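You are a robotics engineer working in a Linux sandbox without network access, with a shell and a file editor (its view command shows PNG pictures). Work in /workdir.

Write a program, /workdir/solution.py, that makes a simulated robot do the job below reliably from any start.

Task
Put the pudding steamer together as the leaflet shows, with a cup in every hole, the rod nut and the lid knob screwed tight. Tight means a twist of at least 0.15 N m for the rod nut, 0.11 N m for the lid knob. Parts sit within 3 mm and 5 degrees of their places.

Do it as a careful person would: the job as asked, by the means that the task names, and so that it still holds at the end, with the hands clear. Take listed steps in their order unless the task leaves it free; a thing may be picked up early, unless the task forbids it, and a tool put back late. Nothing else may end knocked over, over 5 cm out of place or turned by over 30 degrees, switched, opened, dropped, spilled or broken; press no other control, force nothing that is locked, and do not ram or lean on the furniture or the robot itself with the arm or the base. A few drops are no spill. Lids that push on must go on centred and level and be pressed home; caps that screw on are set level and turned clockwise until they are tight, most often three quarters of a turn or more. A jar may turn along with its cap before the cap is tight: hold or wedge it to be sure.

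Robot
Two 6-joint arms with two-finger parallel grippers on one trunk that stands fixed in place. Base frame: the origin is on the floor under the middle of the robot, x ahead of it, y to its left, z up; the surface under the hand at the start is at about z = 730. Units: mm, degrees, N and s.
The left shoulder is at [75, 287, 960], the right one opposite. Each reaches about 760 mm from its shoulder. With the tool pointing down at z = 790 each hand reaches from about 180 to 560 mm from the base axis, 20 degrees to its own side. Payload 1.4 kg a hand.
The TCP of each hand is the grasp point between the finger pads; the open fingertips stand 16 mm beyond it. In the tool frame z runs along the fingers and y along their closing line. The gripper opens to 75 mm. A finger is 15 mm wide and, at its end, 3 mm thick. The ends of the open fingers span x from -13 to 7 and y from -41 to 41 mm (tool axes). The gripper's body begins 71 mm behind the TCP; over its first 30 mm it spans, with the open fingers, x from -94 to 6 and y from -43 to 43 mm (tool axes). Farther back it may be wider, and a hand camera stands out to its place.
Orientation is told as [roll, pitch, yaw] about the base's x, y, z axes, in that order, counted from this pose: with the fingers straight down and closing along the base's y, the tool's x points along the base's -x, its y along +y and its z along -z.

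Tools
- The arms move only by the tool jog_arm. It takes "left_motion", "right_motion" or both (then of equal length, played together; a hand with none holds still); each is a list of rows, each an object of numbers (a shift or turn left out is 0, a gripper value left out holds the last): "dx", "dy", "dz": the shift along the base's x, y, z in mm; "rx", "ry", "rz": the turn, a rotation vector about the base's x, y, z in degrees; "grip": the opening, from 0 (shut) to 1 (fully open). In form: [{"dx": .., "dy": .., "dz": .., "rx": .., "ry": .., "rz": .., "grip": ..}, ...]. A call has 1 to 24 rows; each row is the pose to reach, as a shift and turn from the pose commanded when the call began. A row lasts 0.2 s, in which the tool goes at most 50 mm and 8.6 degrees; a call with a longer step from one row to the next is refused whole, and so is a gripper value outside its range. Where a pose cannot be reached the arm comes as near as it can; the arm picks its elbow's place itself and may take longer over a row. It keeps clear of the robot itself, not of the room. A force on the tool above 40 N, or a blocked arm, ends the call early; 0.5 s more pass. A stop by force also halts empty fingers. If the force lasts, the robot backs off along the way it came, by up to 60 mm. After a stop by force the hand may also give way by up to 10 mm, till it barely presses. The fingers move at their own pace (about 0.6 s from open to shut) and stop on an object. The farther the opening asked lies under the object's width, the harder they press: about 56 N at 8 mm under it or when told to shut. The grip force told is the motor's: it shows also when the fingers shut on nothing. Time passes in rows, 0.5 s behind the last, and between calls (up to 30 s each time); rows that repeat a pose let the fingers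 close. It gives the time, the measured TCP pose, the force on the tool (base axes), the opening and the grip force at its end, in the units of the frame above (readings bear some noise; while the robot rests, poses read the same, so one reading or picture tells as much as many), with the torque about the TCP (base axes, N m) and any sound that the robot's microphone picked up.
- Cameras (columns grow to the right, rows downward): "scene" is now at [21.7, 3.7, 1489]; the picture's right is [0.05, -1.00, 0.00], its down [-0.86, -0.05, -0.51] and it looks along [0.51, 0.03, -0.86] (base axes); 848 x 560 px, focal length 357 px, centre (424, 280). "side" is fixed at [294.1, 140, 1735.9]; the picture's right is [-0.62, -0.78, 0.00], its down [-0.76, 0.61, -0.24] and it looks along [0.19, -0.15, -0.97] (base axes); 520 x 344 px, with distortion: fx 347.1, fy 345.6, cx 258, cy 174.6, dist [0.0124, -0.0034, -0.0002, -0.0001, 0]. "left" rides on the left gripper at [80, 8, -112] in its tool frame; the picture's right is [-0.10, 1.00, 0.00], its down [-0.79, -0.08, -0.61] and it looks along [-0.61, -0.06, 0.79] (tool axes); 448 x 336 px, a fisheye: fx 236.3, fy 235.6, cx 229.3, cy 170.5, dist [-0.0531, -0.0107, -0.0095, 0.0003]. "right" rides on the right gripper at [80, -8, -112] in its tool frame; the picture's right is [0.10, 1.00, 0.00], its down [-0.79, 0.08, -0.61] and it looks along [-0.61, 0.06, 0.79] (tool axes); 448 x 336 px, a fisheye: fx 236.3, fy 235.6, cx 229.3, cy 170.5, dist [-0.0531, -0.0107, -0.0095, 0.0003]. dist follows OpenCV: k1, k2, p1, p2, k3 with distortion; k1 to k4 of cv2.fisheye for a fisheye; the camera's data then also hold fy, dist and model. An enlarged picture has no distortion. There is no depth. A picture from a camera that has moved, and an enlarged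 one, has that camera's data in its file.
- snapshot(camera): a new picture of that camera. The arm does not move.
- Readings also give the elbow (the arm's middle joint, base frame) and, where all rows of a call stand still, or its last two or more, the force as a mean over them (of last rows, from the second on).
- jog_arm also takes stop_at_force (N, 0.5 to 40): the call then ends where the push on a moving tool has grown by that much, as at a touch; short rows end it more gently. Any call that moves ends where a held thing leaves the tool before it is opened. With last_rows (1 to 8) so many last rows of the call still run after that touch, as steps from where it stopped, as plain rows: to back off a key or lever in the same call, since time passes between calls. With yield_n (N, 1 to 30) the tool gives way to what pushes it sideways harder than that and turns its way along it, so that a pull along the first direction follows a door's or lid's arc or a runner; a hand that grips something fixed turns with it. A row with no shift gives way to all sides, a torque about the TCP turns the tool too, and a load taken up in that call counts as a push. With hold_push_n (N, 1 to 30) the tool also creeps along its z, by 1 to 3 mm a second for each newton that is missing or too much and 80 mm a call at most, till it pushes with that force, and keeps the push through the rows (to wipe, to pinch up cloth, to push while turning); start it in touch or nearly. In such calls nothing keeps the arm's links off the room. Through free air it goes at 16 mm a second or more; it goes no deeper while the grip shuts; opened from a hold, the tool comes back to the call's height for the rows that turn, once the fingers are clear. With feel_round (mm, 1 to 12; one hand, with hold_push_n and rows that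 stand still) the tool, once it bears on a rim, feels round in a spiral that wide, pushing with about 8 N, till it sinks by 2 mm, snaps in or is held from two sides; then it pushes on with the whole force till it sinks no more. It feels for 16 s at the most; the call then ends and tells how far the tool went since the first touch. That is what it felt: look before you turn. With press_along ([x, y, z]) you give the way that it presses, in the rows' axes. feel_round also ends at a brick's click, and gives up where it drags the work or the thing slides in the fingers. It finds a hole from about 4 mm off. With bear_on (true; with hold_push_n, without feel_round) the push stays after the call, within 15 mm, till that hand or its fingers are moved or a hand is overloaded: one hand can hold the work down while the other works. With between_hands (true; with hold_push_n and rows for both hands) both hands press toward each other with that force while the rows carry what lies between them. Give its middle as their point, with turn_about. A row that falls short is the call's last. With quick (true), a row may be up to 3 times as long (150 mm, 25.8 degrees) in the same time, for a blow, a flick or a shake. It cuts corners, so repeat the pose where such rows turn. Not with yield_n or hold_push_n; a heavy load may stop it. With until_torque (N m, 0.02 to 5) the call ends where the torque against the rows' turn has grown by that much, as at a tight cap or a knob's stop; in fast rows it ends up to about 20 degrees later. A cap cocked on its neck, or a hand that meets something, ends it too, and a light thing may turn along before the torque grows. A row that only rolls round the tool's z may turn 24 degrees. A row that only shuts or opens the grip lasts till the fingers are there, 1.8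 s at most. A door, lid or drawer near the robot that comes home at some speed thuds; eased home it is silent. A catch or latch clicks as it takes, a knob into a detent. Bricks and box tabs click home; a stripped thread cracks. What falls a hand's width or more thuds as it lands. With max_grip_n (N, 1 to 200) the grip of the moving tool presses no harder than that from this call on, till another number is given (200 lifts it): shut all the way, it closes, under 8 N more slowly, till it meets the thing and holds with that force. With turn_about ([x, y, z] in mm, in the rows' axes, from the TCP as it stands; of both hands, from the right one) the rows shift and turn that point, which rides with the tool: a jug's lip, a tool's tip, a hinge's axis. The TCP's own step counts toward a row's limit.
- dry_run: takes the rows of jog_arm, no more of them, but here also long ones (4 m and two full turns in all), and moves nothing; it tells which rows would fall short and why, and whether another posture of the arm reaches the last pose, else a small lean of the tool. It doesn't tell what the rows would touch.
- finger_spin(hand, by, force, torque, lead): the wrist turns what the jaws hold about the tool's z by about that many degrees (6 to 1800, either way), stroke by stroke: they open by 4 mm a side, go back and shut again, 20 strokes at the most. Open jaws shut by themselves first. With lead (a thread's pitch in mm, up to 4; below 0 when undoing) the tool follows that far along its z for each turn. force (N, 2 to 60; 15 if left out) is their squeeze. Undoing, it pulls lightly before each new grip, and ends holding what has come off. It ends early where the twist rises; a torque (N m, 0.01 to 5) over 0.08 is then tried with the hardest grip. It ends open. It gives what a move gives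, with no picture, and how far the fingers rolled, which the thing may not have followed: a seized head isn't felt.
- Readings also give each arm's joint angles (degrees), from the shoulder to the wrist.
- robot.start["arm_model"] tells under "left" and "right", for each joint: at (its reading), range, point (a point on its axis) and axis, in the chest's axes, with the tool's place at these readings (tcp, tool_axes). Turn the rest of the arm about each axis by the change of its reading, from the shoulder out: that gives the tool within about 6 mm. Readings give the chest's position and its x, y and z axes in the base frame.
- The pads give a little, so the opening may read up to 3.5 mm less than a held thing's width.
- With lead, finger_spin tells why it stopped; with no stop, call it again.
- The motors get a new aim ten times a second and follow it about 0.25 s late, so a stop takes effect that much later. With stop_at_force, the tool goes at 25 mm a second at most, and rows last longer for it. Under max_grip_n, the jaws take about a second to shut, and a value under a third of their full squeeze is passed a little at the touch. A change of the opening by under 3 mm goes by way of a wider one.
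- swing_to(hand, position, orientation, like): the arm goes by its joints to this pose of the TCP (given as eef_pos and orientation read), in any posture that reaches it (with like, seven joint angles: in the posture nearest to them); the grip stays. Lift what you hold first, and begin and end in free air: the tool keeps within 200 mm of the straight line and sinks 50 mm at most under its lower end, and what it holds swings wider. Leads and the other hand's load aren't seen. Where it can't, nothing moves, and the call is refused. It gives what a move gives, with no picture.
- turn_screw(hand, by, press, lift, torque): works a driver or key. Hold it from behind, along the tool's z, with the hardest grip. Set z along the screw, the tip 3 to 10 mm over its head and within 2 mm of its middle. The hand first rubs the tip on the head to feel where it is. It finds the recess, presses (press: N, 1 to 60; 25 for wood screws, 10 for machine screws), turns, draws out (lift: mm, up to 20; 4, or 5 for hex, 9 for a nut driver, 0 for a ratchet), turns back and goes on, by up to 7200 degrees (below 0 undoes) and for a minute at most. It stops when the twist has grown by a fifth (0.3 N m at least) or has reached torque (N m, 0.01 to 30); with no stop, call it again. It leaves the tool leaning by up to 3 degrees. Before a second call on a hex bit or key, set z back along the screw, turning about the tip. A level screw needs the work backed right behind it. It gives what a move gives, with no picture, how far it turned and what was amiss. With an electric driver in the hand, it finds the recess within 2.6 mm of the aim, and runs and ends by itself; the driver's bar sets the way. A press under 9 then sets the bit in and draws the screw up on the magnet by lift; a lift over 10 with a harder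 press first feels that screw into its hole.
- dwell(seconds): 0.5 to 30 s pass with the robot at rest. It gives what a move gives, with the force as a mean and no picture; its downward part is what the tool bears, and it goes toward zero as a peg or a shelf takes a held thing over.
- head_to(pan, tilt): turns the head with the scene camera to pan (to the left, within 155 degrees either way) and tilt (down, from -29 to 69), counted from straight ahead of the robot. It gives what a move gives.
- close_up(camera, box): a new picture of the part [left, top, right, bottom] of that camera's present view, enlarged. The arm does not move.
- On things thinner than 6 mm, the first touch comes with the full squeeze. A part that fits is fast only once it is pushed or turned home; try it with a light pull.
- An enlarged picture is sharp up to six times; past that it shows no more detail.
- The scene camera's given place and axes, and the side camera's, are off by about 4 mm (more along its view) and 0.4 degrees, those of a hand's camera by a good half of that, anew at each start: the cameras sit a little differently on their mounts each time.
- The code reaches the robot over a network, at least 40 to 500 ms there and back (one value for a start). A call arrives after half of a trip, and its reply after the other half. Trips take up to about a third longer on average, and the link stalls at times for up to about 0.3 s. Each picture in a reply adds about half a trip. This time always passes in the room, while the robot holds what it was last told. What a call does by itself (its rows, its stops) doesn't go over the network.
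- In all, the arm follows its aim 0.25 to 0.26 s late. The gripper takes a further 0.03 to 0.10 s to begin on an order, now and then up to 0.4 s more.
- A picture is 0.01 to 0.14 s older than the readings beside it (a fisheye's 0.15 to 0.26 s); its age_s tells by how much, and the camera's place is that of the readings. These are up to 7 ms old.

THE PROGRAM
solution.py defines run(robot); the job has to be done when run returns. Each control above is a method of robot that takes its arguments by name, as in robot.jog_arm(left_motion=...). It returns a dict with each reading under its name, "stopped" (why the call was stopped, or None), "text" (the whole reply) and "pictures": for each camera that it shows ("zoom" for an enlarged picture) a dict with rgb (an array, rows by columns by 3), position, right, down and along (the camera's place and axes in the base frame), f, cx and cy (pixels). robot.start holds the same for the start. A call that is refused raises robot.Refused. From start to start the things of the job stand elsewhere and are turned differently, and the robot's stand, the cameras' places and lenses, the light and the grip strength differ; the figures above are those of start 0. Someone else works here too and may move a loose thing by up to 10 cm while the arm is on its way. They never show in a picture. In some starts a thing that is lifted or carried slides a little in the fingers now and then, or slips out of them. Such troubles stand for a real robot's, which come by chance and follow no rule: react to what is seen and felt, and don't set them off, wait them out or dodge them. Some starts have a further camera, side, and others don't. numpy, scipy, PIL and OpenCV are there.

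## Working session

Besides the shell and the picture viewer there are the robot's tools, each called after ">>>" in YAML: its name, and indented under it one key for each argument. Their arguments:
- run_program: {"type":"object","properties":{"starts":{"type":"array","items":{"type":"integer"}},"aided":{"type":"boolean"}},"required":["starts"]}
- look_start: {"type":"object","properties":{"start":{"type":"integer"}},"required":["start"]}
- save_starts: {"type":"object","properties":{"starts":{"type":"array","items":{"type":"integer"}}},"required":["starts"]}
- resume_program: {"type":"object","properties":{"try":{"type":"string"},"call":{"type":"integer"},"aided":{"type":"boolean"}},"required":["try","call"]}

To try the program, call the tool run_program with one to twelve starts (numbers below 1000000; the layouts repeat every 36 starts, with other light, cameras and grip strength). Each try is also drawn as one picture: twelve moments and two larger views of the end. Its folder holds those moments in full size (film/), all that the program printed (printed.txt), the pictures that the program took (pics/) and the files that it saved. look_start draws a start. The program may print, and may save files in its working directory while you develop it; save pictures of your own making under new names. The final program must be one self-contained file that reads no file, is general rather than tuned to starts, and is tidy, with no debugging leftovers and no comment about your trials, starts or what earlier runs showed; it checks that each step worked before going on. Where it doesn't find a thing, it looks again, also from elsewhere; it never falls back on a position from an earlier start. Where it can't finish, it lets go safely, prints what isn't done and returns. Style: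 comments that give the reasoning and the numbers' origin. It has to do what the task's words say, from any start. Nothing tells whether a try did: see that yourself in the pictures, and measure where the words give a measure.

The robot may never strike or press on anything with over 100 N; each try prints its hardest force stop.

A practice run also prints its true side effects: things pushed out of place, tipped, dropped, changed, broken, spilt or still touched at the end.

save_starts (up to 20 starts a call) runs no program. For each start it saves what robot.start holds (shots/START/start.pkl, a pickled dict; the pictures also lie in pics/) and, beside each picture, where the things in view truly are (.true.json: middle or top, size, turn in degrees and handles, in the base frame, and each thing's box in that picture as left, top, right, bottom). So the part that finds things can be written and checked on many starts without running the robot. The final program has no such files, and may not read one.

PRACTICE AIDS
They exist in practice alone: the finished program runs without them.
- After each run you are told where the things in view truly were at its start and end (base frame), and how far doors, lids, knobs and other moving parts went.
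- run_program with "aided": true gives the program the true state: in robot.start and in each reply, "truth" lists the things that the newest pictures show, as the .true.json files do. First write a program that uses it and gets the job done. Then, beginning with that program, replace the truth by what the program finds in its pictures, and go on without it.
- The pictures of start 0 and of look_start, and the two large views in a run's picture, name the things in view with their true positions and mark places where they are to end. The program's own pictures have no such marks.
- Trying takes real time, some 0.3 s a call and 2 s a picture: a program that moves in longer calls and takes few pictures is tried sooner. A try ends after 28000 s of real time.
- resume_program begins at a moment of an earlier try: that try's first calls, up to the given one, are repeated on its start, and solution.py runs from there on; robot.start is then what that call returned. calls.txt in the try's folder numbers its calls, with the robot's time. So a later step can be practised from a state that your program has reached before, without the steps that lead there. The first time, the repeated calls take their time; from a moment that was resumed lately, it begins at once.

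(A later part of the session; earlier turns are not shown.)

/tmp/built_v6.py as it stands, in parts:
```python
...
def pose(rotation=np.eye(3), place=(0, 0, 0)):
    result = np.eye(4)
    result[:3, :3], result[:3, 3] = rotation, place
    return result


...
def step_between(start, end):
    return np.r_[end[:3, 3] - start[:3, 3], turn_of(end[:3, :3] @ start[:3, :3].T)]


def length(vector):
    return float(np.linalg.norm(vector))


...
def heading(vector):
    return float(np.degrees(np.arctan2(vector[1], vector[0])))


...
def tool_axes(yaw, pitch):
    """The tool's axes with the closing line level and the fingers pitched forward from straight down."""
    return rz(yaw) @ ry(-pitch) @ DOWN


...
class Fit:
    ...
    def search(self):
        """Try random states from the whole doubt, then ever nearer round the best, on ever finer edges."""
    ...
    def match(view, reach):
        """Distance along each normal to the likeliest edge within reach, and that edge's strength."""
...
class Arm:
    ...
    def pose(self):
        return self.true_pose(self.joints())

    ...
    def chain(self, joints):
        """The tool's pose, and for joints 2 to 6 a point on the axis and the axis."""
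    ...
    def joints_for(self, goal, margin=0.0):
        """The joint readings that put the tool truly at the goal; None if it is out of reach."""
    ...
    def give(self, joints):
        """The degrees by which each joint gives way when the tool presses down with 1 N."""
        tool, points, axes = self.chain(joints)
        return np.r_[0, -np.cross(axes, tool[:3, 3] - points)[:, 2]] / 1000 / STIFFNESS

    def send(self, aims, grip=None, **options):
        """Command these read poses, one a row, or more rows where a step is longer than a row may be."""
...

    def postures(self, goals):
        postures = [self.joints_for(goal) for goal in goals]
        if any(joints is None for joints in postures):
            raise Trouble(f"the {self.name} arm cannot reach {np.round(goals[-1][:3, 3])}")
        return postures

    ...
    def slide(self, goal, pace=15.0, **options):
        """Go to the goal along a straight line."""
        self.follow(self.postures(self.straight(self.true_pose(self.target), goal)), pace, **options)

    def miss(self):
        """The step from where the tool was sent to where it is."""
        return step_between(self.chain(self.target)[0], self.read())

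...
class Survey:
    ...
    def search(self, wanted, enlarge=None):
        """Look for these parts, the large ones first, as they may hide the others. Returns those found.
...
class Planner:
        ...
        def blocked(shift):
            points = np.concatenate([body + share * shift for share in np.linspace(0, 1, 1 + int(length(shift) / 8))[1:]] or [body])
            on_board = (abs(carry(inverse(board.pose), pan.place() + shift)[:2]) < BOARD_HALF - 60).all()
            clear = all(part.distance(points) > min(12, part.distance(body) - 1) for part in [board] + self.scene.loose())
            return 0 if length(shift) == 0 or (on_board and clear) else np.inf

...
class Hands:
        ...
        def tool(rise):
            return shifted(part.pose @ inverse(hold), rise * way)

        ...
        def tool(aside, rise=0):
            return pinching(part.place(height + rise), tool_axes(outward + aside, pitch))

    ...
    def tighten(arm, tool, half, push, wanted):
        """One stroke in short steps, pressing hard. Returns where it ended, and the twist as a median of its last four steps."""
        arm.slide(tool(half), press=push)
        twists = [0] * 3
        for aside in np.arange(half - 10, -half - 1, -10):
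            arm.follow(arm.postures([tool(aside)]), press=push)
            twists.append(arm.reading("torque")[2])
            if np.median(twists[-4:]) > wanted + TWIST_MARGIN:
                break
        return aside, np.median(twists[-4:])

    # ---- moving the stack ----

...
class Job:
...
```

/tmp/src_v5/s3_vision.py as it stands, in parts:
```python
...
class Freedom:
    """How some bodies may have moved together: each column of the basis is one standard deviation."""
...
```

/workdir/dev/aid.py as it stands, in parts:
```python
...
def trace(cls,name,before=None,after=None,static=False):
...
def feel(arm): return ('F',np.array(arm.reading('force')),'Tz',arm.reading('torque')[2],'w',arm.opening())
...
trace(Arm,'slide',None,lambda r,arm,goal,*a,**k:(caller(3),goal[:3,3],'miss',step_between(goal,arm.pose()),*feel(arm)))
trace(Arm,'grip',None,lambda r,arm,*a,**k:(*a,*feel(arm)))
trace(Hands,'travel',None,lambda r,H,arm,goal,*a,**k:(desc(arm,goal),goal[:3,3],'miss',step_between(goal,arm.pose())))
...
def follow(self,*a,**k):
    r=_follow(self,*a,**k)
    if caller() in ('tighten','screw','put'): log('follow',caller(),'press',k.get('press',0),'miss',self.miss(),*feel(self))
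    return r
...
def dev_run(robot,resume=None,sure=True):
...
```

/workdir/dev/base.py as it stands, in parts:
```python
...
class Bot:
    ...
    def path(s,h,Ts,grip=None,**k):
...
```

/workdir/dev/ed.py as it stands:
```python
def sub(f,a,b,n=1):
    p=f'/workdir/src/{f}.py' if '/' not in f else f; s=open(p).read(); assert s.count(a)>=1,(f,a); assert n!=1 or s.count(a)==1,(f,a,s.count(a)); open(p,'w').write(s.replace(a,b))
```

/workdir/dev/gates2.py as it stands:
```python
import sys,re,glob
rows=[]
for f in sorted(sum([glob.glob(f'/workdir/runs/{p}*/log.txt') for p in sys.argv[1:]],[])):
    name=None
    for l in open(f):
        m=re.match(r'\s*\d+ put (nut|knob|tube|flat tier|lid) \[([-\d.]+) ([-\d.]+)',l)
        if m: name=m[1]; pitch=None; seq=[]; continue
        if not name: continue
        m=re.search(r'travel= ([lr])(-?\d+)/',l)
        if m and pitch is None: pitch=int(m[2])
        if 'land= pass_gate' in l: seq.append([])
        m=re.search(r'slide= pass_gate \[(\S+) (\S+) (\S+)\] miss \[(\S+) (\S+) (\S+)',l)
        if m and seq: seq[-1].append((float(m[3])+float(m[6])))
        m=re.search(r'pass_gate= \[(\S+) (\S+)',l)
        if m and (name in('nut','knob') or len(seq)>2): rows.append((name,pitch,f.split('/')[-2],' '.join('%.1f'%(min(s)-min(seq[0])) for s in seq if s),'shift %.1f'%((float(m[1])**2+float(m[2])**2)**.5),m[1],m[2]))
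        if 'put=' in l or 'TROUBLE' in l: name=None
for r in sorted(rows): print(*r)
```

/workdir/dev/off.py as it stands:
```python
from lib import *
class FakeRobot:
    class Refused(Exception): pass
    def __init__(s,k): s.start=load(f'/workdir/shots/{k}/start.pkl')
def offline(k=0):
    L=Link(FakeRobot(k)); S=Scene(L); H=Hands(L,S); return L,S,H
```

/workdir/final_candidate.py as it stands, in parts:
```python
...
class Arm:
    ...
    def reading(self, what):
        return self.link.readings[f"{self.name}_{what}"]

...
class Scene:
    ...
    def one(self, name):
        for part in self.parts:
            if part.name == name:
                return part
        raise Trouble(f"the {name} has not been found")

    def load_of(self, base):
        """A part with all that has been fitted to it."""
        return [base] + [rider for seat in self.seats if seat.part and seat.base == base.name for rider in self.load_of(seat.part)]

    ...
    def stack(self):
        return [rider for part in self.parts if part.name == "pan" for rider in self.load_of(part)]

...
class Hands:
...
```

```bash
cd /workdir/dev && grep -n "class Freedom" -A12 ../src/s3_vision.py; python3 - <<'E'
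import sys; sys.path.insert(0,'/workdir/dev')
from ed import sub
sub('s8_hands','rise = 11 * (','rise = 13 * (')
sub('s6_scene','''        fitted = {part.name for part in self.stack()}
        doubts = {"pan": (1, 1), "lid": (1, 0)} if "lid" in fitted else {"pan": (1, 1), "footed tier": (1.5, 2)}
        if "flat tier" in fitted and "nut" not in fitted:
            doubts.update({"footed tier": (1.5, 0), "flat tier": (0, 2)})
        return [Freedom(self.load_of(self.one(name)), scale * np.array([shift, shift, 0, 0, 0, angle]))
                for name, (shift, angle) in doubts.items() if name in fitted]
''','''        fitted = {part.name for part in self.stack()}
        doubts = {"pan": (1, 0), "lid": (1, 0)} if "lid" in fitted else {"pan": (1, 0), "footed tier": (1.5, 2.2)}
        if "flat tier" in fitted and "nut" not in fitted:
            doubts.update({"footed tier": (1.5, 0), "flat tier": (0, 2.2)})
        handles = [Freedom([pan], [0, 0, 0, 0, 0, scale]) for pan in self.stack()[:1]]  # they show the pan's turn only roughly
        return [Freedom(self.load_of(self.one(name)), scale * np.array([shift, shift, 0, 0, 0, angle]))
                for name, (shift, angle) in doubts.items() if name in fitted] + handles
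''')
E
grep -E '=====|pull_pan|pass_gate=|put nut|travel= ' ../runs/041_start41/log.txt | awk '/seat 8/{f=1} f' | head -30 | cut -c1-150; for s in 41 77 75 82; do python3 gates2.py 041_start$s; done
```

```text
62:class Freedom:
63-    """How some bodies may have moved together: each column of the basis is one standard deviation."""
64-
65-    def __init__(self, bodies, basis, pivot=None):
66-        self.bodies = bodies
67-        self.pivot = bodies[0].pose[:3, 3].copy() if pivot is None else pivot
68-        basis = np.asarray(basis, float)
69-        self.basis = np.diag(basis)[:, basis > 0] if basis.ndim == 1 else basis
70-
71-
72-class Fit:
73-    """The poses that make the drawn edges of some parts meet the edges in pictures from one camera.
74-    Screens only hide things. Minor freedoms are too small to be searched; they only take up small errors."""
 301 ===== seat 8 cup clock 464 real 494
 302   travel= l40/0 [499.6 156.1 808.8] miss [0.4 -0.2 0.6 0.2 0.1 0.1]
 313   travel= l39/0 [604.2 45.2 891.9] miss [0.2 -0.4 2.0 0.1 -0.0 -0.1]
 321   pass_gate= [0.0 0.0 0.0]
 326 ===== seat 9 nut clock 499 real 534
 326 pull_pan [-70.0 20.0 0.0]
 327   travel= l35/0 [563.0 37.9 873.7] miss [0.7 -0.5 -0.1 0.0 0.1 -0.1]
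 337   slide= pull_pan [492.1 56.4 847.7] miss [5.4 -2.1 0.3 -0.7 -1.2 0.4] F [3.0 -0.9 0.8] Tz 0.00 w 6.30
 338   slide= pull_pan [486.6 58.5 847.7] miss [5.1 -2.0 0.3 -0.8 -1.3 0.5] F [1.9 0.6 0.6] Tz -0.04 w 6.30
 339   slide= pull_pan [491.7 56.5 848.0] miss [0.3 0.1 -0.1 -0.0 -0.1 0.1] F [1.3 0.3 0.6] Tz -0.02 w 6.30
 344   travel= l-0/-39 [270.0 470.0 990.0] miss [-3.0 -1.4 1.7 -0.1 0.2 0.0]
 345   travel= r35/60 [499.4 -70.7 795.6] miss [0.1 2.6 5.3 0.7 -0.2 0.2]
 356 put nut [496.6 55.1 826.1]
 357   travel= r34/45 [496.3 53.3 892.2] miss [-0.1 -0.9 -3.5 -0.4 0.2 0.3]
 379   pass_gate= [-0.0 -0.5 0.0]
 384 ===== seat 9 nut clock 588 real 631
 385   travel= r-0/39 [270.0 -470.0 990.0] miss [1.9 0.8 3.6 -0.5 -0.4 0.2]
 386   travel= l30/70 [495.0 54.3 887.9] miss [-2.3 -1.8 1.7 0.3 -0.3 -0.2]
 557 ===== seat 10 lid clock 962 real 1066
 558 travel= l20/0 [494.5 51.1 882.6] miss [-0.7 0.2 -2.7 0.0 0.2 0.3]
 561   travel= l20/0 [496.7 53.0 881.3] miss [0.4 -1.0 1.3 -0.1 -0.2 0.0]
 579   travel= l35/0 [643.5 279.1 874.9] miss [0.5 0.6 -2.4 0.0 -0.0 0.0]
 591   travel= l35/0 [492.8 56.4 986.3] miss [-3.4 1.0 -9.1 0.5 1.3 -0.0]
 600   pass_gate= [0.0 0.0 0.0]
 606   pass_gate= [0.0 0.0 0.0]
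 611 ===== seat 11 knob clock 1030 real 1136
 612   travel= l25/45 [366.8 -91.4 793.8] miss [3.5 -1.1 6.6 -0.1 -1.5 -0.0]
 624   travel= l25/45 [491.4 53.3 938.3] miss [0.1 1.0 -0.6 0.3 0.2 0.1]
 646   pass_gate= [-0.2 -0.0 0.0]
 651 ===== seat 11 knob clock 1086 real 1196
knob 25 041_start41 0.0 0.2 -5.0 shift 0.2 -0.2 -0.0
nut 34 041_start41 0.0 -3.6 shift 0.5 -0.0 -0.5
knob 15 041_start77 0.0 -3.8 shift 0.6 0.6 0.1
nut 29 041_start77 0.0 0.1 -4.3 shift 2.1 -2.0 -0.5
knob 20 041_start75 0.0 -5.9 shift 1.3 0.3 1.3
nut 15 041_start75 0.0 0.0 -4.2 shift 2.2 -0.5 -2.1
knob 16 041_start82 0.0 -5.2 shift 0.9 0.3 0.9
nut 10 041_start82 0.0 -3.9 shift 0.4 -0.1 -0.4
```

```bash
cd /workdir && python3 dev/build.py && cp solution.py /tmp/built_v6.py && cat > solution.py <<'E'
import sys; sys.path.insert(0,'/workdir/dev')
from aid import *
def run(robot):
    step=Job.step
    def s(self,seat):
        self.pulls=99 if seat.name=='nut' else min(self.pulls,4)
        return step(self,seat)
    Job.step=s
    dev_run(robot,('041_start41',326))
E
```

```text
unused arg edges_from frame
unused arg edges_from eye
undefined set()
2218 lines; longest 149
```

>>> resume_program:
  try: "041_start41"
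  call: 326
  aided: true

```text
start 41: the program ran to its end; ended at 1314 s after 470 calls; force stops 0; side effects: none; picture: runs/042_start41/film.png
truly, at the start (base frame, mm): steamer pan middle [640.0, 30.0, 765.0], turned -90.0 degrees; footed tier middle [473.0, 40.0, 788.0], turned -90.0 degrees; spacer tube middle [501.0, -151.0, 762.0], turned -170.0 degrees; flat tier middle [643.0, -177.0, 750.0], turned 8.0 degrees; pudding cup middle [432.0, 313.0, 758.0], turned 90.0 degrees; pudding cup middle [432.0, 232.0, 758.0], turned 90.0 degrees; pudding cup middle [432.0, 151.0, 758.0], turned 90.0 degrees; pudding cup middle [513.0, 313.0, 758.0], turned 90.0 degrees; pudding cup middle [513.0, 232.0, 758.0], turned 90.0 degrees; pudding cup middle [513.0, 151.0, 758.0], turned 90.0 degrees; domed lid middle [656.0, 275.0, 791.0], turned -87.0 degrees; rod nut middle [508.0, -70.0, 751.0], turned 154.0 degrees; lid knob middle [378.0, -95.0, 744.0], turned 1.0 degrees; steamer board middle [565.0, 30.0, 741.0], turned -90.0 degrees; green t-shirt middle [536.0, 490.0, 760.0], its own corners (two of the hem, then the upper outer ends) [[557.0, 535.0, 736.0], [522.0, 483.0, 761.0], [625.0, 579.0, 736.0], [453.0, 520.0, 735.0]], the middle of its top edge [633.0, 410.0, 737.0], 20% lying open; folded maroon t-shirt middle [585.0, -423.0, 761.0], turned -89.0 degrees
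truly, at the end (base frame, mm): steamer pan middle [581.0, 32.0, 765.0], turned -88.0 degrees; footed tier middle [579.0, 32.0, 791.0], turned -96.0 degrees; spacer tube middle [580.0, 33.0, 790.0], turned 173.0 degrees; flat tier middle [580.0, 33.0, 818.0], turned 24.0 degrees; pudding cup middle [622.0, 28.0, 766.0], turned 49.0 degrees; pudding cup middle [562.0, 69.0, 766.0], turned 62.0 degrees; pudding cup middle [555.0, 0.0, 766.0], turned 67.0 degrees; pudding cup middle [563.0, 69.0, 809.0], turned 47.0 degrees; pudding cup middle [557.0, 0.0, 809.0], turned 20.0 degrees; pudding cup middle [619.0, 28.0, 809.0], turned 68.0 degrees; domed lid middle [656.0, 275.0, 791.0], turned -87.0 degrees; rod nut middle [579.0, 32.0, 836.0], turned -178.0 degrees; lid knob middle [378.0, -95.0, 744.0], turned 1.0 degrees; green t-shirt middle [536.0, 490.0, 760.0], its own corners (two of the hem, then the upper outer ends) [[557.0, 535.0, 736.0], [522.0, 483.0, 761.0], [625.0, 579.0, 736.0], [453.0, 520.0, 735.0]], the middle of its top edge [633.0, 410.0, 737.0], 20% lying open; folded maroon t-shirt middle [585.0, -423.0, 761.0], turned -89.0 degrees; folded grey t-shirt middle [593.0, -418.0, 740.0], turned -91.0 degrees
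Setback: the left arm stopped: stopped in row 4 (left hand): the arm was blocked; the commanded pose is now the measured one.
Setback: the right arm stopped: stopped in row 4 (right hand): the arm was blocked; the commanded pose is now the measured one.
Setback: the left arm stopped: stopped in row 4 (left hand): the arm was blocked; the commanded pose is now the measured one.
Setback: the right arm stopped: stopped in row 4 (right hand): the arm was blocked; the commanded pose is now the measured one.
Setback: the left arm stopped: stopped in row 4 (left hand): the arm was blocked; the commanded pose is now the measured one.
Setback: the right arm stopped: stopped in row 4 (right hand): the arm was blocked; the commanded pose is now the measured one.
Setback: the left arm stopped: stopped in row 4 (left hand): the arm was blocked; the commanded pose is now the measured one.
Setback: the left arm stopped: stopped in row 4 (left hand): the arm was blocked; the commanded pose is now the measured one.
Setback: the right arm stopped: stopped in row 5 (right hand): the arm was blocked; the commanded pose is now the measured one.
Setback: the left arm stopped: stopped in row 4 (left hand): the arm was blocked; the commanded pose is now the measured one.
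Setback: the right arm stopped: stopped in row 4 (right hand): the arm was blocked; the commanded pose is now the measured one.
Setback: the left arm stopped: stopped in row 4 (left hand): the arm was blocked; the commanded pose is now the measured one.
Not done: nut, lid, knob.
```

```bash
cd /workdir && cp /tmp/built_v6.py solution.py; python3 dev/gates2.py 042; grep -n "tighten" -A4 runs/042_start41/log.txt | cut -c1-210 | head -50; grep -E "^ *[0-9]+ +(travel=|screw)" runs/042_start41/log.txt | cut -c1-60 | head -12
```

```text
nut 39 042_start41 0.0 0.4 -4.1 shift 2.0 -1.9 -0.5
227: 576   tighten 50 23 0.15
228- 577     !! jog_arm stopped in row 4 (left hand): the arm was blocked; the commanded pose is now the measured one []
229- 577     !! TROUBLE in slide the left arm stopped: stopped in row 4 (left hand): the arm was blocked; the commanded pose is now the measured one
230- 577 ===== take_stock clock 988 real 930
231- 578 slide= loosen [564.6 29.8 845.1] miss [-0.8 -0.7 -0.6 -0.1 0.1 -0.2] F [-0.5 0.7 0.3] Tz 0.03 w 23.80
--
252: 597   tighten 40 23 0.15
253- 598     !! jog_arm stopped in row 4 (right hand): the arm was blocked; the commanded pose is now the measured one []
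254- 598     !! TROUBLE in slide the right arm stopped: stopped in row 4 (right hand): the arm was blocked; the commanded pose is now the measured one
255- 598 ===== take_stock clock 1019 real 960
256- 599 slide= loosen [566.5 26.5 844.2] miss [-0.1 -0.1 -0.3 -0.1 0.0 0.0] F [-2.6 -0.4 0.6] Tz 0.02 w 23.60
--
277: 616   tighten 30 23 0.15
278- 617     !! jog_arm stopped in row 4 (left hand): the arm was blocked; the commanded pose is now the measured one []
279- 617     !! TROUBLE in slide the left arm stopped: stopped in row 4 (left hand): the arm was blocked; the commanded pose is now the measured one
280- 617 ===== take_stock clock 1048 real 987
281- 618 slide= loosen [565.0 28.0 846.1] miss [0.1 0.5 -0.4 -0.0 0.1 0.0] F [0.9 0.3 0.6] Tz 0.03 w 23.20
--
302: 635   tighten 40 23 0.15
303- 636     !! jog_arm stopped in row 4 (right hand): the arm was blocked; the commanded pose is now the measured one []
304- 636     !! TROUBLE in slide the right arm stopped: stopped in row 4 (right hand): the arm was blocked; the commanded pose is now the measured one
305- 636 ===== take_stock clock 1075 real 1016
306- 637 slide= loosen [565.3 27.2 843.6] miss [-0.0 -0.2 -0.3 -0.1 0.0 0.0] F [-2.4 -1.1 0.2] Tz 0.01 w 23.20
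--
327: 655   tighten 50 23 0.15
328- 656     !! jog_arm stopped in row 4 (left hand): the arm was blocked; the commanded pose is now the measured one []
329- 656     !! TROUBLE in slide the left arm stopped: stopped in row 4 (left hand): the arm was blocked; the commanded pose is now the measured one
330- 656 ===== take_stock clock 1106 real 1045
331- 657 slide= loosen [564.5 29.7 846.1] miss [0.0 0.2 -0.4 -0.0 0.1 0.1] F [0.1 -0.1 0.4] Tz -0.01 w 23.80
--
352: 676   tighten 40 23 0.15
353- 677     !! jog_arm stopped in row 4 (right hand): the arm was blocked; the commanded pose is now the measured one []
354- 677     !! TROUBLE in slide the right arm stopped: stopped in row 4 (right hand): the arm was blocked; the commanded pose is now the measured one
355- 677 ===== take_stock clock 1137 real 1074
356- 678 slide= loosen [565.9 30.0 845.8] miss [-0.1 -0.2 -0.4 -0.1 0.0 0.0] F [-1.5 -1.0 0.0] Tz -0.02 w 23.00
--
377: 695   tighten 30 23 0.15
378- 696     !! jog_arm stopped in row 4 (left hand): the arm was blocked; the commanded pose is now the measured one []
379- 696     !! TROUBLE in slide the left arm stopped: stopped in row 4 (left hand): the arm was blocked; the commanded pose is now the measured one
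380- 696 ===== take_stock clock 1165 real 1101
381- 697 slide= loosen [565.6 33.2 849.2] miss [-0.2 0.0 -0.4 -0.0 0.1 0.0] F [1.2 0.0 1.5] Tz 0.02 w 23.00
--
402: 715   tighten 50 23 0.15
403- 716     !! jog_arm stopped in row 4 (left hand): the arm was blocked; the commanded pose is now the measured one []
404- 716     !! TROUBLE in slide the left arm stopped: stopped in row 4 (left hand): the arm was blocked; the commanded pose is now the measured one
405- 716 ===== take_stock clock 1194 real 1129
406- 717 slide= loosen [564.3 32.1 842.5] miss [-0.0 0.2 -0.3 0.0 0.0 0.0] F [-0.7 1.5 -0.2] Tz 0.05 w 23.90
--
427: 734   tighten 30 23 0.15
428- 735     !! jog_arm stopped in row 5 (right hand): the arm was blocked; the commanded pose is now the measured one []
 327   travel= l40/15 [495.0 -64.3 795.2] miss [1.0 0.1 0.8 
 338   travel= l39/45 [563.3 34.8 894.7] miss [-0.1 0.5 -2.1
 372 screw nut
 373   travel= l45/50 [562.0 33.6 886.8] miss [-0.2 1.2 1.3 
 580 travel= l-0/-39 [270.0 470.0 990.0] miss [-6.9 0.8 -9.5
 585 screw nut
 586   travel= r45/40 [568.6 25.3 879.7] miss [5.9 3.8 3.7 0
 601 travel= r-0/39 [270.0 -470.0 990.0] miss [-2.2 -3.1 -12
 606 screw nut
 607   travel= l35/30 [563.1 31.4 880.5] miss [-6.7 0.3 -10.
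 620 travel= l-0/-39 [270.0 470.0 990.0] miss [-8.3 1.5 -8.8
 625 screw nut
```

```bash
cd /workdir && for f in runs/041_*/log.txt runs/034_*/log.txt; do echo $f; grep -E "slide= tighten|follow tighten" $f | awk '{$1="";print}' | sed 's/\[[-0-9. ]*\] miss/miss/' | cut -c1-130 | awk '/slide=/{n++} n==1' | sed -n '1p;3p'; done
```

```text
runs/041_start41/log.txt
 slide= tighten miss [-2.8 0.6 -4.2 0.3 0.8 0.1] F [0.3 -0.1 20.4] Tz 0.05 w 23.80
 follow tighten press 23 miss [-2.4 3.7 -5.9 0.9 0.3 2.1] F [0.3 -2.0 21.5] Tz 0.28 w 23.80
runs/041_start75/log.txt
 slide= tighten miss [-1.1 -0.3 -1.6 0.1 0.2 -0.0] F [1.6 1.8 24.3] Tz -0.03 w 23.80
 follow tighten press 23 miss [-0.2 0.2 -0.4 0.1 0.1 0.3] F [-1.2 -0.8 22.1] Tz 0.07 w 23.50
runs/041_start77/log.txt
 slide= tighten miss [2.1 3.1 -1.6 0.8 0.0 0.3] F [-2.7 1.1 21.5] Tz 0.09 w 23.00
 follow tighten press 23 miss [0.6 1.6 -2.5 0.4 0.4 2.5] F [0.6 -0.2 24.1] Tz 0.45 w 23.00
runs/041_start82/log.txt
 slide= tighten miss [-0.4 0.4 0.0 0.0 0.1 0.2] F [-0.9 -1.1 22.0] Tz 0.07 w 23.40
 follow tighten press 23 miss [0.6 -1.9 -0.1 -0.6 0.0 2.3] F [-0.6 -1.1 20.6] Tz 0.24 w 23.40
runs/034_start14/log.txt
 slide= tighten miss [-2.0 -3.3 -8.2 -0.6 0.7 -0.0] F [-0.8 -0.8 21.7] Tz 0.01 w 23.80
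 follow tighten press 23 miss [-4.8 -1.8 -9.8 -0.4 1.5 0.7] F [-0.2 -1.0 21.6] Tz 0.04 w 23.80
runs/034_start17/log.txt
 slide= tighten miss [-0.4 -1.6 -5.2 -0.2 0.3 -0.2] F [-0.4 0.0 20.7] Tz -0.04 w 23.40
 follow tighten press 23 miss [-1.9 -1.7 -5.6 -0.7 0.4 2.2] F [-1.1 -0.6 20.3] Tz 0.25 w 23.40
runs/034_start18/log.txt
 slide= tighten miss [-3.1 0.6 -3.1 0.2 0.5 -0.4] F [-1.0 -0.6 24.5] Tz -0.01 w 23.20
 follow tighten press 23 miss [-3.4 2.3 -3.6 1.1 0.2 0.3] F [-1.0 -0.9 22.1] Tz 0.10 w 23.20
runs/034_start19/log.txt
 slide= tighten miss [-2.0 -3.4 -3.3 -0.7 0.1 -0.1] F [0.2 -0.4 22.5] Tz 0.08 w 23.70
 follow tighten press 23 miss [-3.4 -0.4 -5.0 -0.2 0.1 1.4] F [1.2 -0.3 22.2] Tz 0.28 w 23.00
```

```bash
cd /workdir/dev && python3 - <<'E'
import sys; sys.path.insert(0,'/workdir/dev')
from ed import sub
sub('s4_arm','''    def postures(self, goals):
''','''    def bear(self, start, end):
        """Change the downward push where the tool stands. It goes in calls of one row, so as not to count as being blocked."""
        for press in np.linspace(start, end, 8)[1:]:
            self.send([self.chain(self.target + press * self.give(self.target))[0]])

    def postures(self, goals):
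''')
sub('s8_hands','''        arm.slide(tool(half), press=push)
        twists = [0] * 3
''','''        arm.bear(0, push)
        twists = [0] * 3
''')
sub('s8_hands','''                break
        return aside, np.median(twists[-4:])
''','''                break
        arm.bear(push, 0)
        return aside, np.median(twists[-4:])
''')
sub('/workdir/dev/aid.py',"trace(Arm,'grip',","trace(Arm,'bear',None,lambda r,arm,*a:(*a,'miss',arm.miss(),*feel(arm)))\ntrace(Arm,'grip',")
E
cd .. && python3 dev/build.py && cp solution.py /tmp/built_v6.py && ls runs/042_start41/state*; head -3 runs/042_start41/calls.txt; wc -l runs/042_start41/calls.txt
```

```text
unused arg edges_from frame
unused arg edges_from eye
undefined set()
2224 lines; longest 149
runs/042_start41/state_326.pkl
runs/042_start41/state_372.pkl
runs/042_start41/state_577.pkl
runs/042_start41/state_585.pkl
runs/042_start41/state_598.pkl
runs/042_start41/state_606.pkl
runs/042_start41/state_617.pkl
runs/042_start41/state_625.pkl
runs/042_start41/state_636.pkl
runs/042_start41/state_644.pkl
runs/042_start41/state_656.pkl
runs/042_start41/state_664.pkl
runs/042_start41/state_677.pkl
runs/042_start41/state_685.pkl
runs/042_start41/state_696.pkl
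runs/042_start41/state_704.pkl
runs/042_start41/state_716.pkl
runs/042_start41/state_724.pkl
runs/042_start41/state_735.pkl
runs/042_start41/state_743.pkl
runs/042_start41/state_754.pkl
runs/042_start41/state_762.pkl
runs/042_start41/state_773.pkl
runs/042_start41/state_781.pkl
1 2.9 s jog_arm
2 7.3 s jog_arm
3 8.6 s head_to
796 runs/042_start41/calls.txt
```

```bash
cd /workdir && sed -i "s/('041_start41',326)/('042_start41',585)/" runs/042_start41/solution.py 2>/dev/null; cat > solution.py <<'E'
import sys; sys.path.insert(0,'/workdir/dev')
from aid import *
def run(robot):
    step=Job.step
    def s(self,seat):
        self.pulls=99 if seat.name=='nut' else min(self.pulls,4)
        return step(self,seat)
    Job.step=s
    dev_run(robot,('042_start41',585))
E
sed -i "s/('042_start41',585)/('041_start41',326)/" runs/042_start41/solution.py
```

```text
(no output)
```

>>> resume_program:
  try: "042_start41"
  call: 585
  aided: true

```text
start 41: the program ran to its end; ended at 1434 s after 314 calls; force stops 0; side effects: none; picture: runs/043_start41/film.png
truly, at the start (base frame, mm): steamer pan middle [640.0, 30.0, 765.0], turned -90.0 degrees; footed tier middle [473.0, 40.0, 788.0], turned -90.0 degrees; spacer tube middle [501.0, -151.0, 762.0], turned -170.0 degrees; flat tier middle [643.0, -177.0, 750.0], turned 8.0 degrees; pudding cup middle [432.0, 313.0, 758.0], turned 90.0 degrees; pudding cup middle [432.0, 232.0, 758.0], turned 90.0 degrees; pudding cup middle [432.0, 151.0, 758.0], turned 90.0 degrees; pudding cup middle [513.0, 313.0, 758.0], turned 90.0 degrees; pudding cup middle [513.0, 232.0, 758.0], turned 90.0 degrees; pudding cup middle [513.0, 151.0, 758.0], turned 90.0 degrees; domed lid middle [656.0, 275.0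, 791.0], turned -87.0 degrees; rod nut middle [508.0, -70.0, 751.0], turned 154.0 degrees; lid knob middle [378.0, -95.0, 744.0], turned 1.0 degrees; steamer board middle [565.0, 30.0, 741.0], turned -90.0 degrees; green t-shirt middle [536.0, 490.0, 760.0], its own corners (two of the hem, then the upper outer ends) [[557.0, 535.0, 736.0], [522.0, 483.0, 761.0], [625.0, 579.0, 736.0], [453.0, 520.0, 735.0]], the middle of its top edge [633.0, 410.0, 737.0], 20% lying open; folded maroon t-shirt middle [585.0, -423.0, 761.0], turned -89.0 degrees
truly, at the end (base frame, mm): steamer pan middle [586.0, 30.0, 765.0], turned -87.0 degrees; footed tier middle [583.0, 31.0, 791.0], turned -92.0 degrees; flat tier middle [583.0, 31.0, 818.0], turned 28.0 degrees; pudding cup middle [625.0, 28.0, 766.0], turned 52.0 degrees; pudding cup middle [564.0, 66.0, 766.0], turned 66.0 degrees; pudding cup middle [562.0, -5.0, 766.0], turned 70.0 degrees; pudding cup middle [564.0, 66.0, 809.0], turned 51.0 degrees; pudding cup middle [563.0, -2.0, 809.0], turned 24.0 degrees; pudding cup middle [623.0, 30.0, 809.0], turned 72.0 degrees; domed lid middle [656.0, 275.0, 791.0], turned -87.0 degrees; rod nut middle [583.0, 31.0, 836.0], turned -174.0 degrees; lid knob middle [378.0, -95.0, 744.0], turned 1.0 degrees; green t-shirt middle [536.0, 490.0, 760.0], its own corners (two of the hem, then the upper outer ends) [[557.0, 535.0, 736.0], [522.0, 483.0, 761.0], [625.0, 579.0, 736.0], [453.0, 520.0, 735.0]], the middle of its top edge [633.0, 410.0, 737.0], 20% lying open; folded maroon t-shirt middle [585.0, -423.0, 761.0], turned -89.0 degrees; folded grey t-shirt middle [593.0, -418.0, 740.0], turned -91.0 degrees
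Setback: the right arm stopped: stopped in row 1 (right hand): the arm was blocked; the commanded pose is now the measured one.
Setback: the left arm stopped: stopped in row 1 (left hand): the arm was blocked; the commanded pose is now the measured one.
Setback: the right arm stopped: stopped in row 1 (right hand): the arm was blocked; the commanded pose is now the measured one.
Setback: the left arm stopped: stopped in row 1 (left hand): the arm was blocked; the commanded pose is now the measured one.
Setback: the right arm stopped: stopped in row 1 (right hand): the arm was blocked; the commanded pose is now the measured one.
Setback: the left arm stopped: stopped in row 1 (left hand): the arm was blocked; the commanded pose is now the measured one.
Setback: the right arm stopped: stopped in row 1 (right hand): the arm was blocked; the commanded pose is now the measured one.
Setback: the left arm stopped: stopped in row 1 (left hand): the arm was blocked; the commanded pose is now the measured one.
Setback: the right arm stopped: stopped in row 1 (right hand): the arm was blocked; the commanded pose is now the measured one.
Setback: the left arm stopped: stopped in row 1 (left hand): the arm was blocked; the commanded pose is now the measured one.
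Setback: the left arm stopped: stopped in row 1 (left hand): the arm was blocked; the commanded pose is now the measured one.
Setback: the right arm stopped: stopped in row 1 (right hand): the arm was blocked; the commanded pose is now the measured one.
Setback: the left arm stopped: stopped in row 1 (left hand): the arm was blocked; the commanded pose is now the measured one.
Not done: nut, lid, knob.
```

```bash
cd /workdir && cp /tmp/built_v6.py solution.py; cd dev; cat > blk.py <<'E'
from off import *
import re,glob
L,S,H=offline(5)
def lag(side,pitch,aside,xyz,press):
    arm=H.arms[side=='r']; xyz=np.array(xyz)
    tool=pose(tool_axes(heading(xyz-arm.shoulder)+aside,pitch),xyz); j=arm.joints_for(tool)
    if j is None: return None
    g=press*arm.give(j); st=step_between(arm.chain(j)[0],arm.chain(j+g)[0])
    return 'joints %s mm %.0f deg %.1f elbow %.0f'%(g,length(st[:3]),length(st[3:]),j[2])
for f in ['043_start41']+[os.path.basename(x) for x in sorted(glob.glob('/workdir/runs/041_*')+glob.glob('/workdir/runs/03[34]_*'))]:
    seen=set()
    for l in open(f'/workdir/runs/{f}/log.txt'):
        m=re.search(r'travel= ([lr])(-?\d+)/(-?\d+) \[(\S+) (\S+) (\S+)\]',l)
        if m: side,pitch,aside=m[1],int(m[2]),int(m[3])
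        m=re.search(r'slide= screw \[(\S+) (\S+) (\S+)\]',l)
        if m: xyz=[float(v) for v in m.groups()]
        m=re.match(r'\s*(\d+)\s+tighten (\d+) (\d+)',l)
        if m:
            c0,push=int(m[1]),int(m[3])
            if f[:3]!='043' and (side,pitch,push) not in seen and (push>25 or pitch>25): seen.add((side,pitch,push)); print(f,side,pitch,aside,push,'ok',lag(side,pitch,aside,xyz,push))
        m=re.match(r'\s*(\d+)\s+!! jog_arm.*blocked',l)
        if m and f[:3]=='043':
            k=int(m[1])-c0; print(f,side,pitch,aside,'step',k,'ok:',lag(side,pitch,aside,xyz,push*(k-1)/7),'| blocked:',lag(side,pitch,aside,xyz,push*k/7))
E
python3 blk.py; grep -h "blocked" ../runs/0[0-3]*/log.txt | cut -c1-120 | head
```

```text
043_start41 r 45 40 step 6 ok: joints [ 0.    6.8   4.12  8.34  4.31 -0.04] mm 124 deg 19.7 elbow 53 | blocked: joints [ 0.    8.15  4.94 10.    5.18 -0.04] mm 147 deg 23.6 elbow 53
043_start41 l 45 50 step 7 ok: joints [ 0.    7.73  4.63  7.95 -6.31  0.01] mm 131 deg 21.3 elbow 58 | blocked: joints [ 0.    9.02  5.4   9.27 -7.36  0.01] mm 152 deg 24.8 elbow 58
043_start41 r 50 40 step 5 ok: joints [ 0.    5.46  3.37  7.48  3.77 -0.03] mm 105 deg 16.7 elbow 60 | blocked: joints [ 0.    6.83  4.21  9.35  4.71 -0.03] mm 130 deg 20.9 elbow 60
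043_start41 l 40 40 step 6 ok: joints [ 0.    6.49  3.95  7.24 -3.65  0.  ] mm 112 deg 18.1 elbow 59 | blocked: joints [ 0.    7.79  4.74  8.69 -4.38  0.  ] mm 133 deg 21.7 elbow 59
043_start41 r 50 40 step 5 ok: joints [ 0.    5.46  3.37  7.48  3.77 -0.03] mm 105 deg 16.7 elbow 60 | blocked: joints [ 0.    6.82  4.21  9.35  4.71 -0.03] mm 130 deg 20.9 elbow 60
043_start41 l 50 50 step 6 ok: joints [ 0.    6.45  3.92  7.38 -5.9   0.01] mm 114 deg 18.7 elbow 64 | blocked: joints [ 0.    7.73  4.7   8.86 -7.08  0.01] mm 136 deg 22.4 elbow 64
043_start41 r 45 30 step 5 ok: joints [ 0.    5.48  3.41  7.72  2.58 -0.03] mm 106 deg 16.8 elbow 60 | blocked: joints [ 0.    6.85  4.27  9.65  3.22 -0.03] mm 131 deg 21.0 elbow 60
043_start41 l 40 30 step 6 ok: joints [ 0.    6.51  4.07  8.38 -2.73 -0.01] mm 118 deg 19.2 elbow 66 | blocked: joints [ 0.    7.81  4.88 10.06 -3.28 -0.01] mm 140 deg 23.0 elbow 66
043_start41 r 50 40 step 5 ok: joints [ 0.    5.48  3.37  7.48  3.77 -0.03] mm 105 deg 16.7 elbow 59 | blocked: joints [ 0.    6.85  4.22  9.35  4.71 -0.03] mm 131 deg 20.9 elbow 59
043_start41 l 50 50 step 6 ok: joints [ 0.    6.45  3.92  7.38 -5.9   0.01] mm 114 deg 18.7 elbow 64 | blocked: joints [ 0.    7.74  4.7   8.86 -7.08  0.01] mm 136 deg 22.4 elbow 64
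043_start41 l 40 30 step 6 ok: joints [ 0.    6.51  4.07  8.38 -2.73 -0.01] mm 118 deg 19.2 elbow 66 | blocked: joints [ 0.    7.81  4.89 10.06 -3.28 -0.01] mm 140 deg 23.0 elbow 66
043_start41 r 45 30 step 5 ok: joints [ 0.    5.5   3.42  7.73  2.58 -0.03] mm 106 deg 16.8 elbow 59 | blocked: joints [ 0.    6.87  4.27  9.66  3.22 -0.03] mm 132 deg 21.0 elbow 59
043_start41 l 50 50 step 6 ok: joints [ 0.    6.45  3.92  7.38 -5.9   0.01] mm 114 deg 18.7 elbow 64 | blocked: joints [ 0.    7.74  4.7   8.86 -7.08  0.01] mm 136 deg 22.4 elbow 64
033_start11 r 35 60 23 ok joints [ 0.    8.18  4.78  4.88  6.21 -0.06] mm 117 deg 18.9 elbow 62
033_start11 l 40 50 23 ok joints [ 0.    8.76  5.24  8.14 -6.3   0.  ] mm 140 deg 23.0 elbow 60
033_start11 r 40 60 17 ok joints [ 0.    5.91  3.63  4.11  5.65 -0.05] mm 87 deg 14.7 elbow 65
034_start14 r 30 60 23 ok joints [ 0.    7.89  4.64  4.03  4.77 -0.06] mm 107 deg 17.2 elbow 67
034_start14 r 35 60 17 ok joints [ 0.    5.77  3.55  3.56  4.62 -0.05] mm 80 deg 13.7 elbow 66
034_start18 l 30 60 23 ok joints [ 0.    8.06  4.67  4.07 -4.48  0.03] mm 109 deg 17.4 elbow 61
034_start18 l 30 50 17 ok joints [ 0.    5.93  3.64  4.13 -2.89  0.01] mm 83 deg 14.0 elbow 62
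034_start19 r 35 60 17 ok joints [ 0.    5.77  3.55  3.55  4.59 -0.05] mm 80 deg 13.6 elbow 66
041_start41 l 30 70 23 ok joints [ 0.    7.83  4.43  2.36 -4.9   0.04] mm 100 deg 15.4 elbow 61
041_start41 l 30 60 17 ok joints [ 0.    5.76  3.48  2.98 -3.32  0.02] mm 76 deg 12.7 elbow 63
041_start75 r 30 70 17 ok joints [ 0.    5.69  3.3   1.69  3.81 -0.05] mm 71 deg 11.3 elbow 57
 599     !! jog_arm stopped in row 3 (right hand): the arm was blocked; the commanded pose is now the measured one []
 599     !! TROUBLE in tighten the right arm stopped: stopped in row 3 (right hand): the arm was blocked; the commanded 
 620     !! jog_arm stopped in row 3 (left hand): the arm was blocked; the commanded pose is now the measured one []
 620     !! TROUBLE in tighten the left arm stopped: stopped in row 3 (left hand): the arm was blocked; the commanded po
```

```bash
cd /workdir && cat > solution.py <<'E'
import sys; sys.path.insert(0,'/workdir/dev')
from aid import *
class Done(Exception): pass
def run(robot):
    n=[0]
    def tighten(arm, tool, half, push, wanted):
        n[0]+=1
        if n[0]>3: raise Done
        cap=lambda:7.5/abs(arm.give(arm.target)).max()
        arm.bear(0,min(push,cap()))
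        for aside in np.arange(half - 10, -half - 1, -10):
            try: arm.follow(arm.postures([tool(aside)]), press=push if aside>-half else min(push,cap()))
            finally: print(arm.name,aside,'lag',np.round(push*arm.give(arm.target),1),'F',arm.reading('force'),'T',arm.reading('torque')[2],'miss',np.round(arm.miss()[:3]))
        arm.bear(min(push,cap()),0)
        return aside,0
    Hands.tighten=staticmethod(tighten)
    try: dev_run(robot,('042_start41',585))
    except Done: pass
E
```

```text
(no output)
```

>>> resume_program:
  try: "042_start41"
  call: 585
  aided: true

```text
start 41: the program ran to its end; ended at 1122 s after 92 calls; force stops 0; side effects: tier nut is still touched; picture: runs/044_start41/film.png
truly, at the start (base frame, mm): steamer pan middle [640.0, 30.0, 765.0], turned -90.0 degrees; footed tier middle [473.0, 40.0, 788.0], turned -90.0 degrees; spacer tube middle [501.0, -151.0, 762.0], turned -170.0 degrees; flat tier middle [643.0, -177.0, 750.0], turned 8.0 degrees; pudding cup middle [432.0, 313.0, 758.0], turned 90.0 degrees; pudding cup middle [432.0, 232.0, 758.0], turned 90.0 degrees; pudding cup middle [432.0, 151.0, 758.0], turned 90.0 degrees; pudding cup middle [513.0, 313.0, 758.0], turned 90.0 degrees; pudding cup middle [513.0, 232.0, 758.0], turned 90.0 degrees; pudding cup middle [513.0, 151.0, 758.0], turned 90.0 degrees; domed lid middle [656.0, 275.0, 791.0], turned -87.0 degrees; rod nut middle [508.0, -70.0, 751.0], turned 154.0 degrees; lid knob middle [378.0, -95.0, 744.0], turned 1.0 degrees; steamer board middle [565.0, 30.0, 741.0], turned -90.0 degrees; green t-shirt middle [536.0, 490.0, 760.0], its own corners (two of the hem, then the upper outer ends) [[557.0, 535.0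, 736.0], [522.0, 483.0, 761.0], [625.0, 579.0, 736.0], [453.0, 520.0, 735.0]], the middle of its top edge [633.0, 410.0, 737.0], 20% lying open; folded maroon t-shirt middle [585.0, -423.0, 761.0], turned -89.0 degrees
truly, at the end (base frame, mm): steamer pan middle [578.0, 29.0, 765.0], turned -88.0 degrees; footed tier middle [578.0, 28.0, 791.0], turned -90.0 degrees; flat tier middle [578.0, 29.0, 818.0], turned 30.0 degrees; pudding cup middle [620.0, 28.0, 766.0], turned 55.0 degrees; pudding cup middle [557.0, 64.0, 766.0], turned 69.0 degrees; pudding cup middle [558.0, -7.0, 766.0], turned 73.0 degrees; pudding cup middle [558.0, 63.0, 809.0], turned 52.0 degrees; pudding cup middle [558.0, -7.0, 809.0], turned 26.0 degrees; pudding cup middle [619.0, 29.0, 809.0], turned 74.0 degrees; domed lid middle [656.0, 275.0, 791.0], turned -87.0 degrees; rod nut middle [578.0, 28.0, 836.0], turned 170.0 degrees; lid knob middle [378.0, -95.0, 744.0], turned 1.0 degrees; steamer board middle [565.0, 30.0, 741.0], turned -90.0 degrees; leaflet middle [887.0, -25.0, 863.0], turned -84.0 degrees; folded maroon t-shirt middle [585.0, -423.0, 761.0], turned -89.0 degrees; folded grey t-shirt middle [593.0, -418.0, 740.0], turned -91.0 degrees
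right 30 lag [ 0.   9.7  6.1 14.9  4.7  0.3] F [-0.7, 0.1, 0.3] T 0.01 miss [-0. -0. -0.]
Setback: the right arm stopped: stopped in row 3 (right hand): the arm was blocked; the commanded pose is now the measured one.
left 40 lag [ 0.   9.2  5.7 12.1 -6.  -0.2] F [0.6, -0.4, 0.0] T 0.05 miss [-0.  0.  0.]
Setback: the left arm stopped: stopped in row 2 (left hand): the arm was blocked; the commanded pose is now the measured one.
right 30 lag [ 0.   9.7  6.2 16.2  5.2  0.3] F [-1.1, 0.1, -0.3] T 0.02 miss [ 0.  0. -0.]
Setback: the right arm stopped: stopped in row 3 (right hand): the arm was blocked; the commanded pose is now the measured one.
```

```bash
cd /workdir && cp /tmp/built_v6.py solution.py; cd dev; cat > tw.py <<'E'
import re,glob,os,sys,numpy as np
for f in sorted(sum([glob.glob(f'/workdir/runs/{p}*/log.txt') for p in sys.argv[1:]],[])):
    name=None
    def out():
        if name and T: print(f.split('/')[-2],name,side,'base %.3f'%np.median(B or [0]),'|',' / '.join(' '.join('%d'%round(100*t) for t in s)+' F%.0f'%np.mean(F[i] or [0]) for i,s in enumerate(T) if s and max(s)>.12))
    for l in open(f):
        m=re.match(r'\s*\d+ screw (\w+)',l)
        if m: out(); name=m[1]; B=[];T=[];F=[];side=None
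        if not name: continue
        m=re.search(r'travel= (\S+) \[(\S+) (\S+)',l)
        if m and side is None: side=m[1]+' d%.0f'%np.hypot(float(m[2])-60,float(m[3])-(300 if m[1][0]=='l' else -300))
        m=re.search(r'follow screw press [34] .*Tz (\S+)',l)
        if m: B.append(float(m[1]))
        if re.search(r'\d+\s+tighten \d',l): T.append([]);F.append([])
        m=re.search(r'follow tighten.*F \[\S+ \S+ (\S+)\] Tz (\S+)',l)
        if m: T[-1].append(float(m[2])); F[-1].append(float(m[1]))
    out()
E
python3 tw.py 029 032 033 034 041 | cut -c1-210
```

```text
029_start1 nut r10/70 d446 base 0.025 | 3 7 0 3 3 2 2 6 2 2 5 4 7 16 F19 / 28 16 52 F22
029_start1 knob r10/70 d440 base 0.025 | 4 1 1 3 8 2 4 3 2 9 12 15 28 F13
029_start10 nut r10/70 d471 base 0.020 | 2 4 5 8 5 6 7 6 3 5 2 4 17 19 F19 / 26 24 22 28 F22
029_start10 knob r10/70 d470 base 0.020 | 3 3 4 3 4 5 1 2 11 17 21 24 F13
029_start6 nut r25/70 d523 base 0.020 | 12 21 21 21 19 F17
029_start8 nut r30/60 d538 base 0.030 | 5 8 14 31 16 20 F18
029_start8 knob r35/60 d535 base 0.020 | 4 3 11 13 25 19 F12
032_start15 nut r25/60 d508 base 0.015 | 1 3 5 2 1 23 17 23 20 F21
032_start15 knob r30/60 d501 base 0.020 | 6 3 9 16 14 20 30 F16
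032_start16 nut r25/70 d477 base 0.010 | 33 20 13 29 F22
032_start16 knob r25/60 d476 base 0.015 | 1 8 6 15 28 28 F16
033_start10 nut r10/70 d475 base 0.020 | 13 21 24 28 F21
033_start10 knob r20/70 d472 base 0.010 | 3 2 0 2 1 3 2 9 5 3 8 14 17 20 F15 / 38 33 43 F17
033_start11 nut r35/60 d519 base 0.020 | 12 18 13 29 22 F22
033_start11 nut l40/50 d557 base 0.000 | 18 F22
033_start11 nut r25/40 d528 base 0.000 | 24 21 30 F21
033_start11 knob r40/60 d515 base 0.020 | 4 0 7 12 18 20 24 F15
033_start12 nut r-0/39 d270 base 0.020 | 13 22 18 39 28 F22
033_start12 knob r-0/39 d270 base 0.010 | 4 4 4 13 25 24 F16
033_start3 nut l-0/-39 d270 base 0.020 | 18 19 27 29 F21
033_start3 knob r25/70 d484 base 0.020 | 1 3 1 2 4 1 0 5 14 11 25 27 F15
034_start14 nut r30/60 d511 base 0.010 | 1 4 9 5 15 33 24 44 F22
034_start14 knob r35/60 d505 base 0.040 | 18 28 24 F15
034_start17 nut r15/70 d490 base 0.040 | 18 25 36 F20
034_start17 knob r20/70 d475 base 0.050 | 1 2 7 6 5 4 -1 11 19 19 47 F16
034_start18 nut r-0/39 d270 base 0.025 | 0 8 2 8 5 28 34 22 F22
034_start18 knob l30/50 d509 base 0.030 | 2 7 4 7 13 17 15 27 44 F16
034_start19 nut r25/60 d504 base 0.030 | 22 28 46 F22
034_start19 knob r35/60 d503 base 0.030 | 2 8 8 16 20 31 F16
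041_start41 nut r-0/39 d270 base 0.020 | 13 28 40 29 F22
041_start41 knob l30/60 d497 base 0.030 | 1 4 12 14 31 30 F15
041_start75 nut r15/70 d486 base 0.035 | 0 7 1 2 2 -1 -5 -2 1 7 2 8 14 22 F21 / 24 25 44 F21
041_start75 knob r30/70 d492 base 0.010 | -1 1 4 3 1 4 5 2 13 17 21 31 F15
041_start77 nut l10/70 d485 base 0.030 | 35 45 31 F23
041_start77 knob l25/70 d482 base 0.040 | 6 1 6 3 5 5 9 9 13 13 24 32 F15
041_start82 nut r10/70 d466 base 0.030 | 14 24 46 29 F22
041_start82 knob r20/70 d468 base 0.020 | 0 4 5 8 6 6 5 5 6 15 22 46 F15
```

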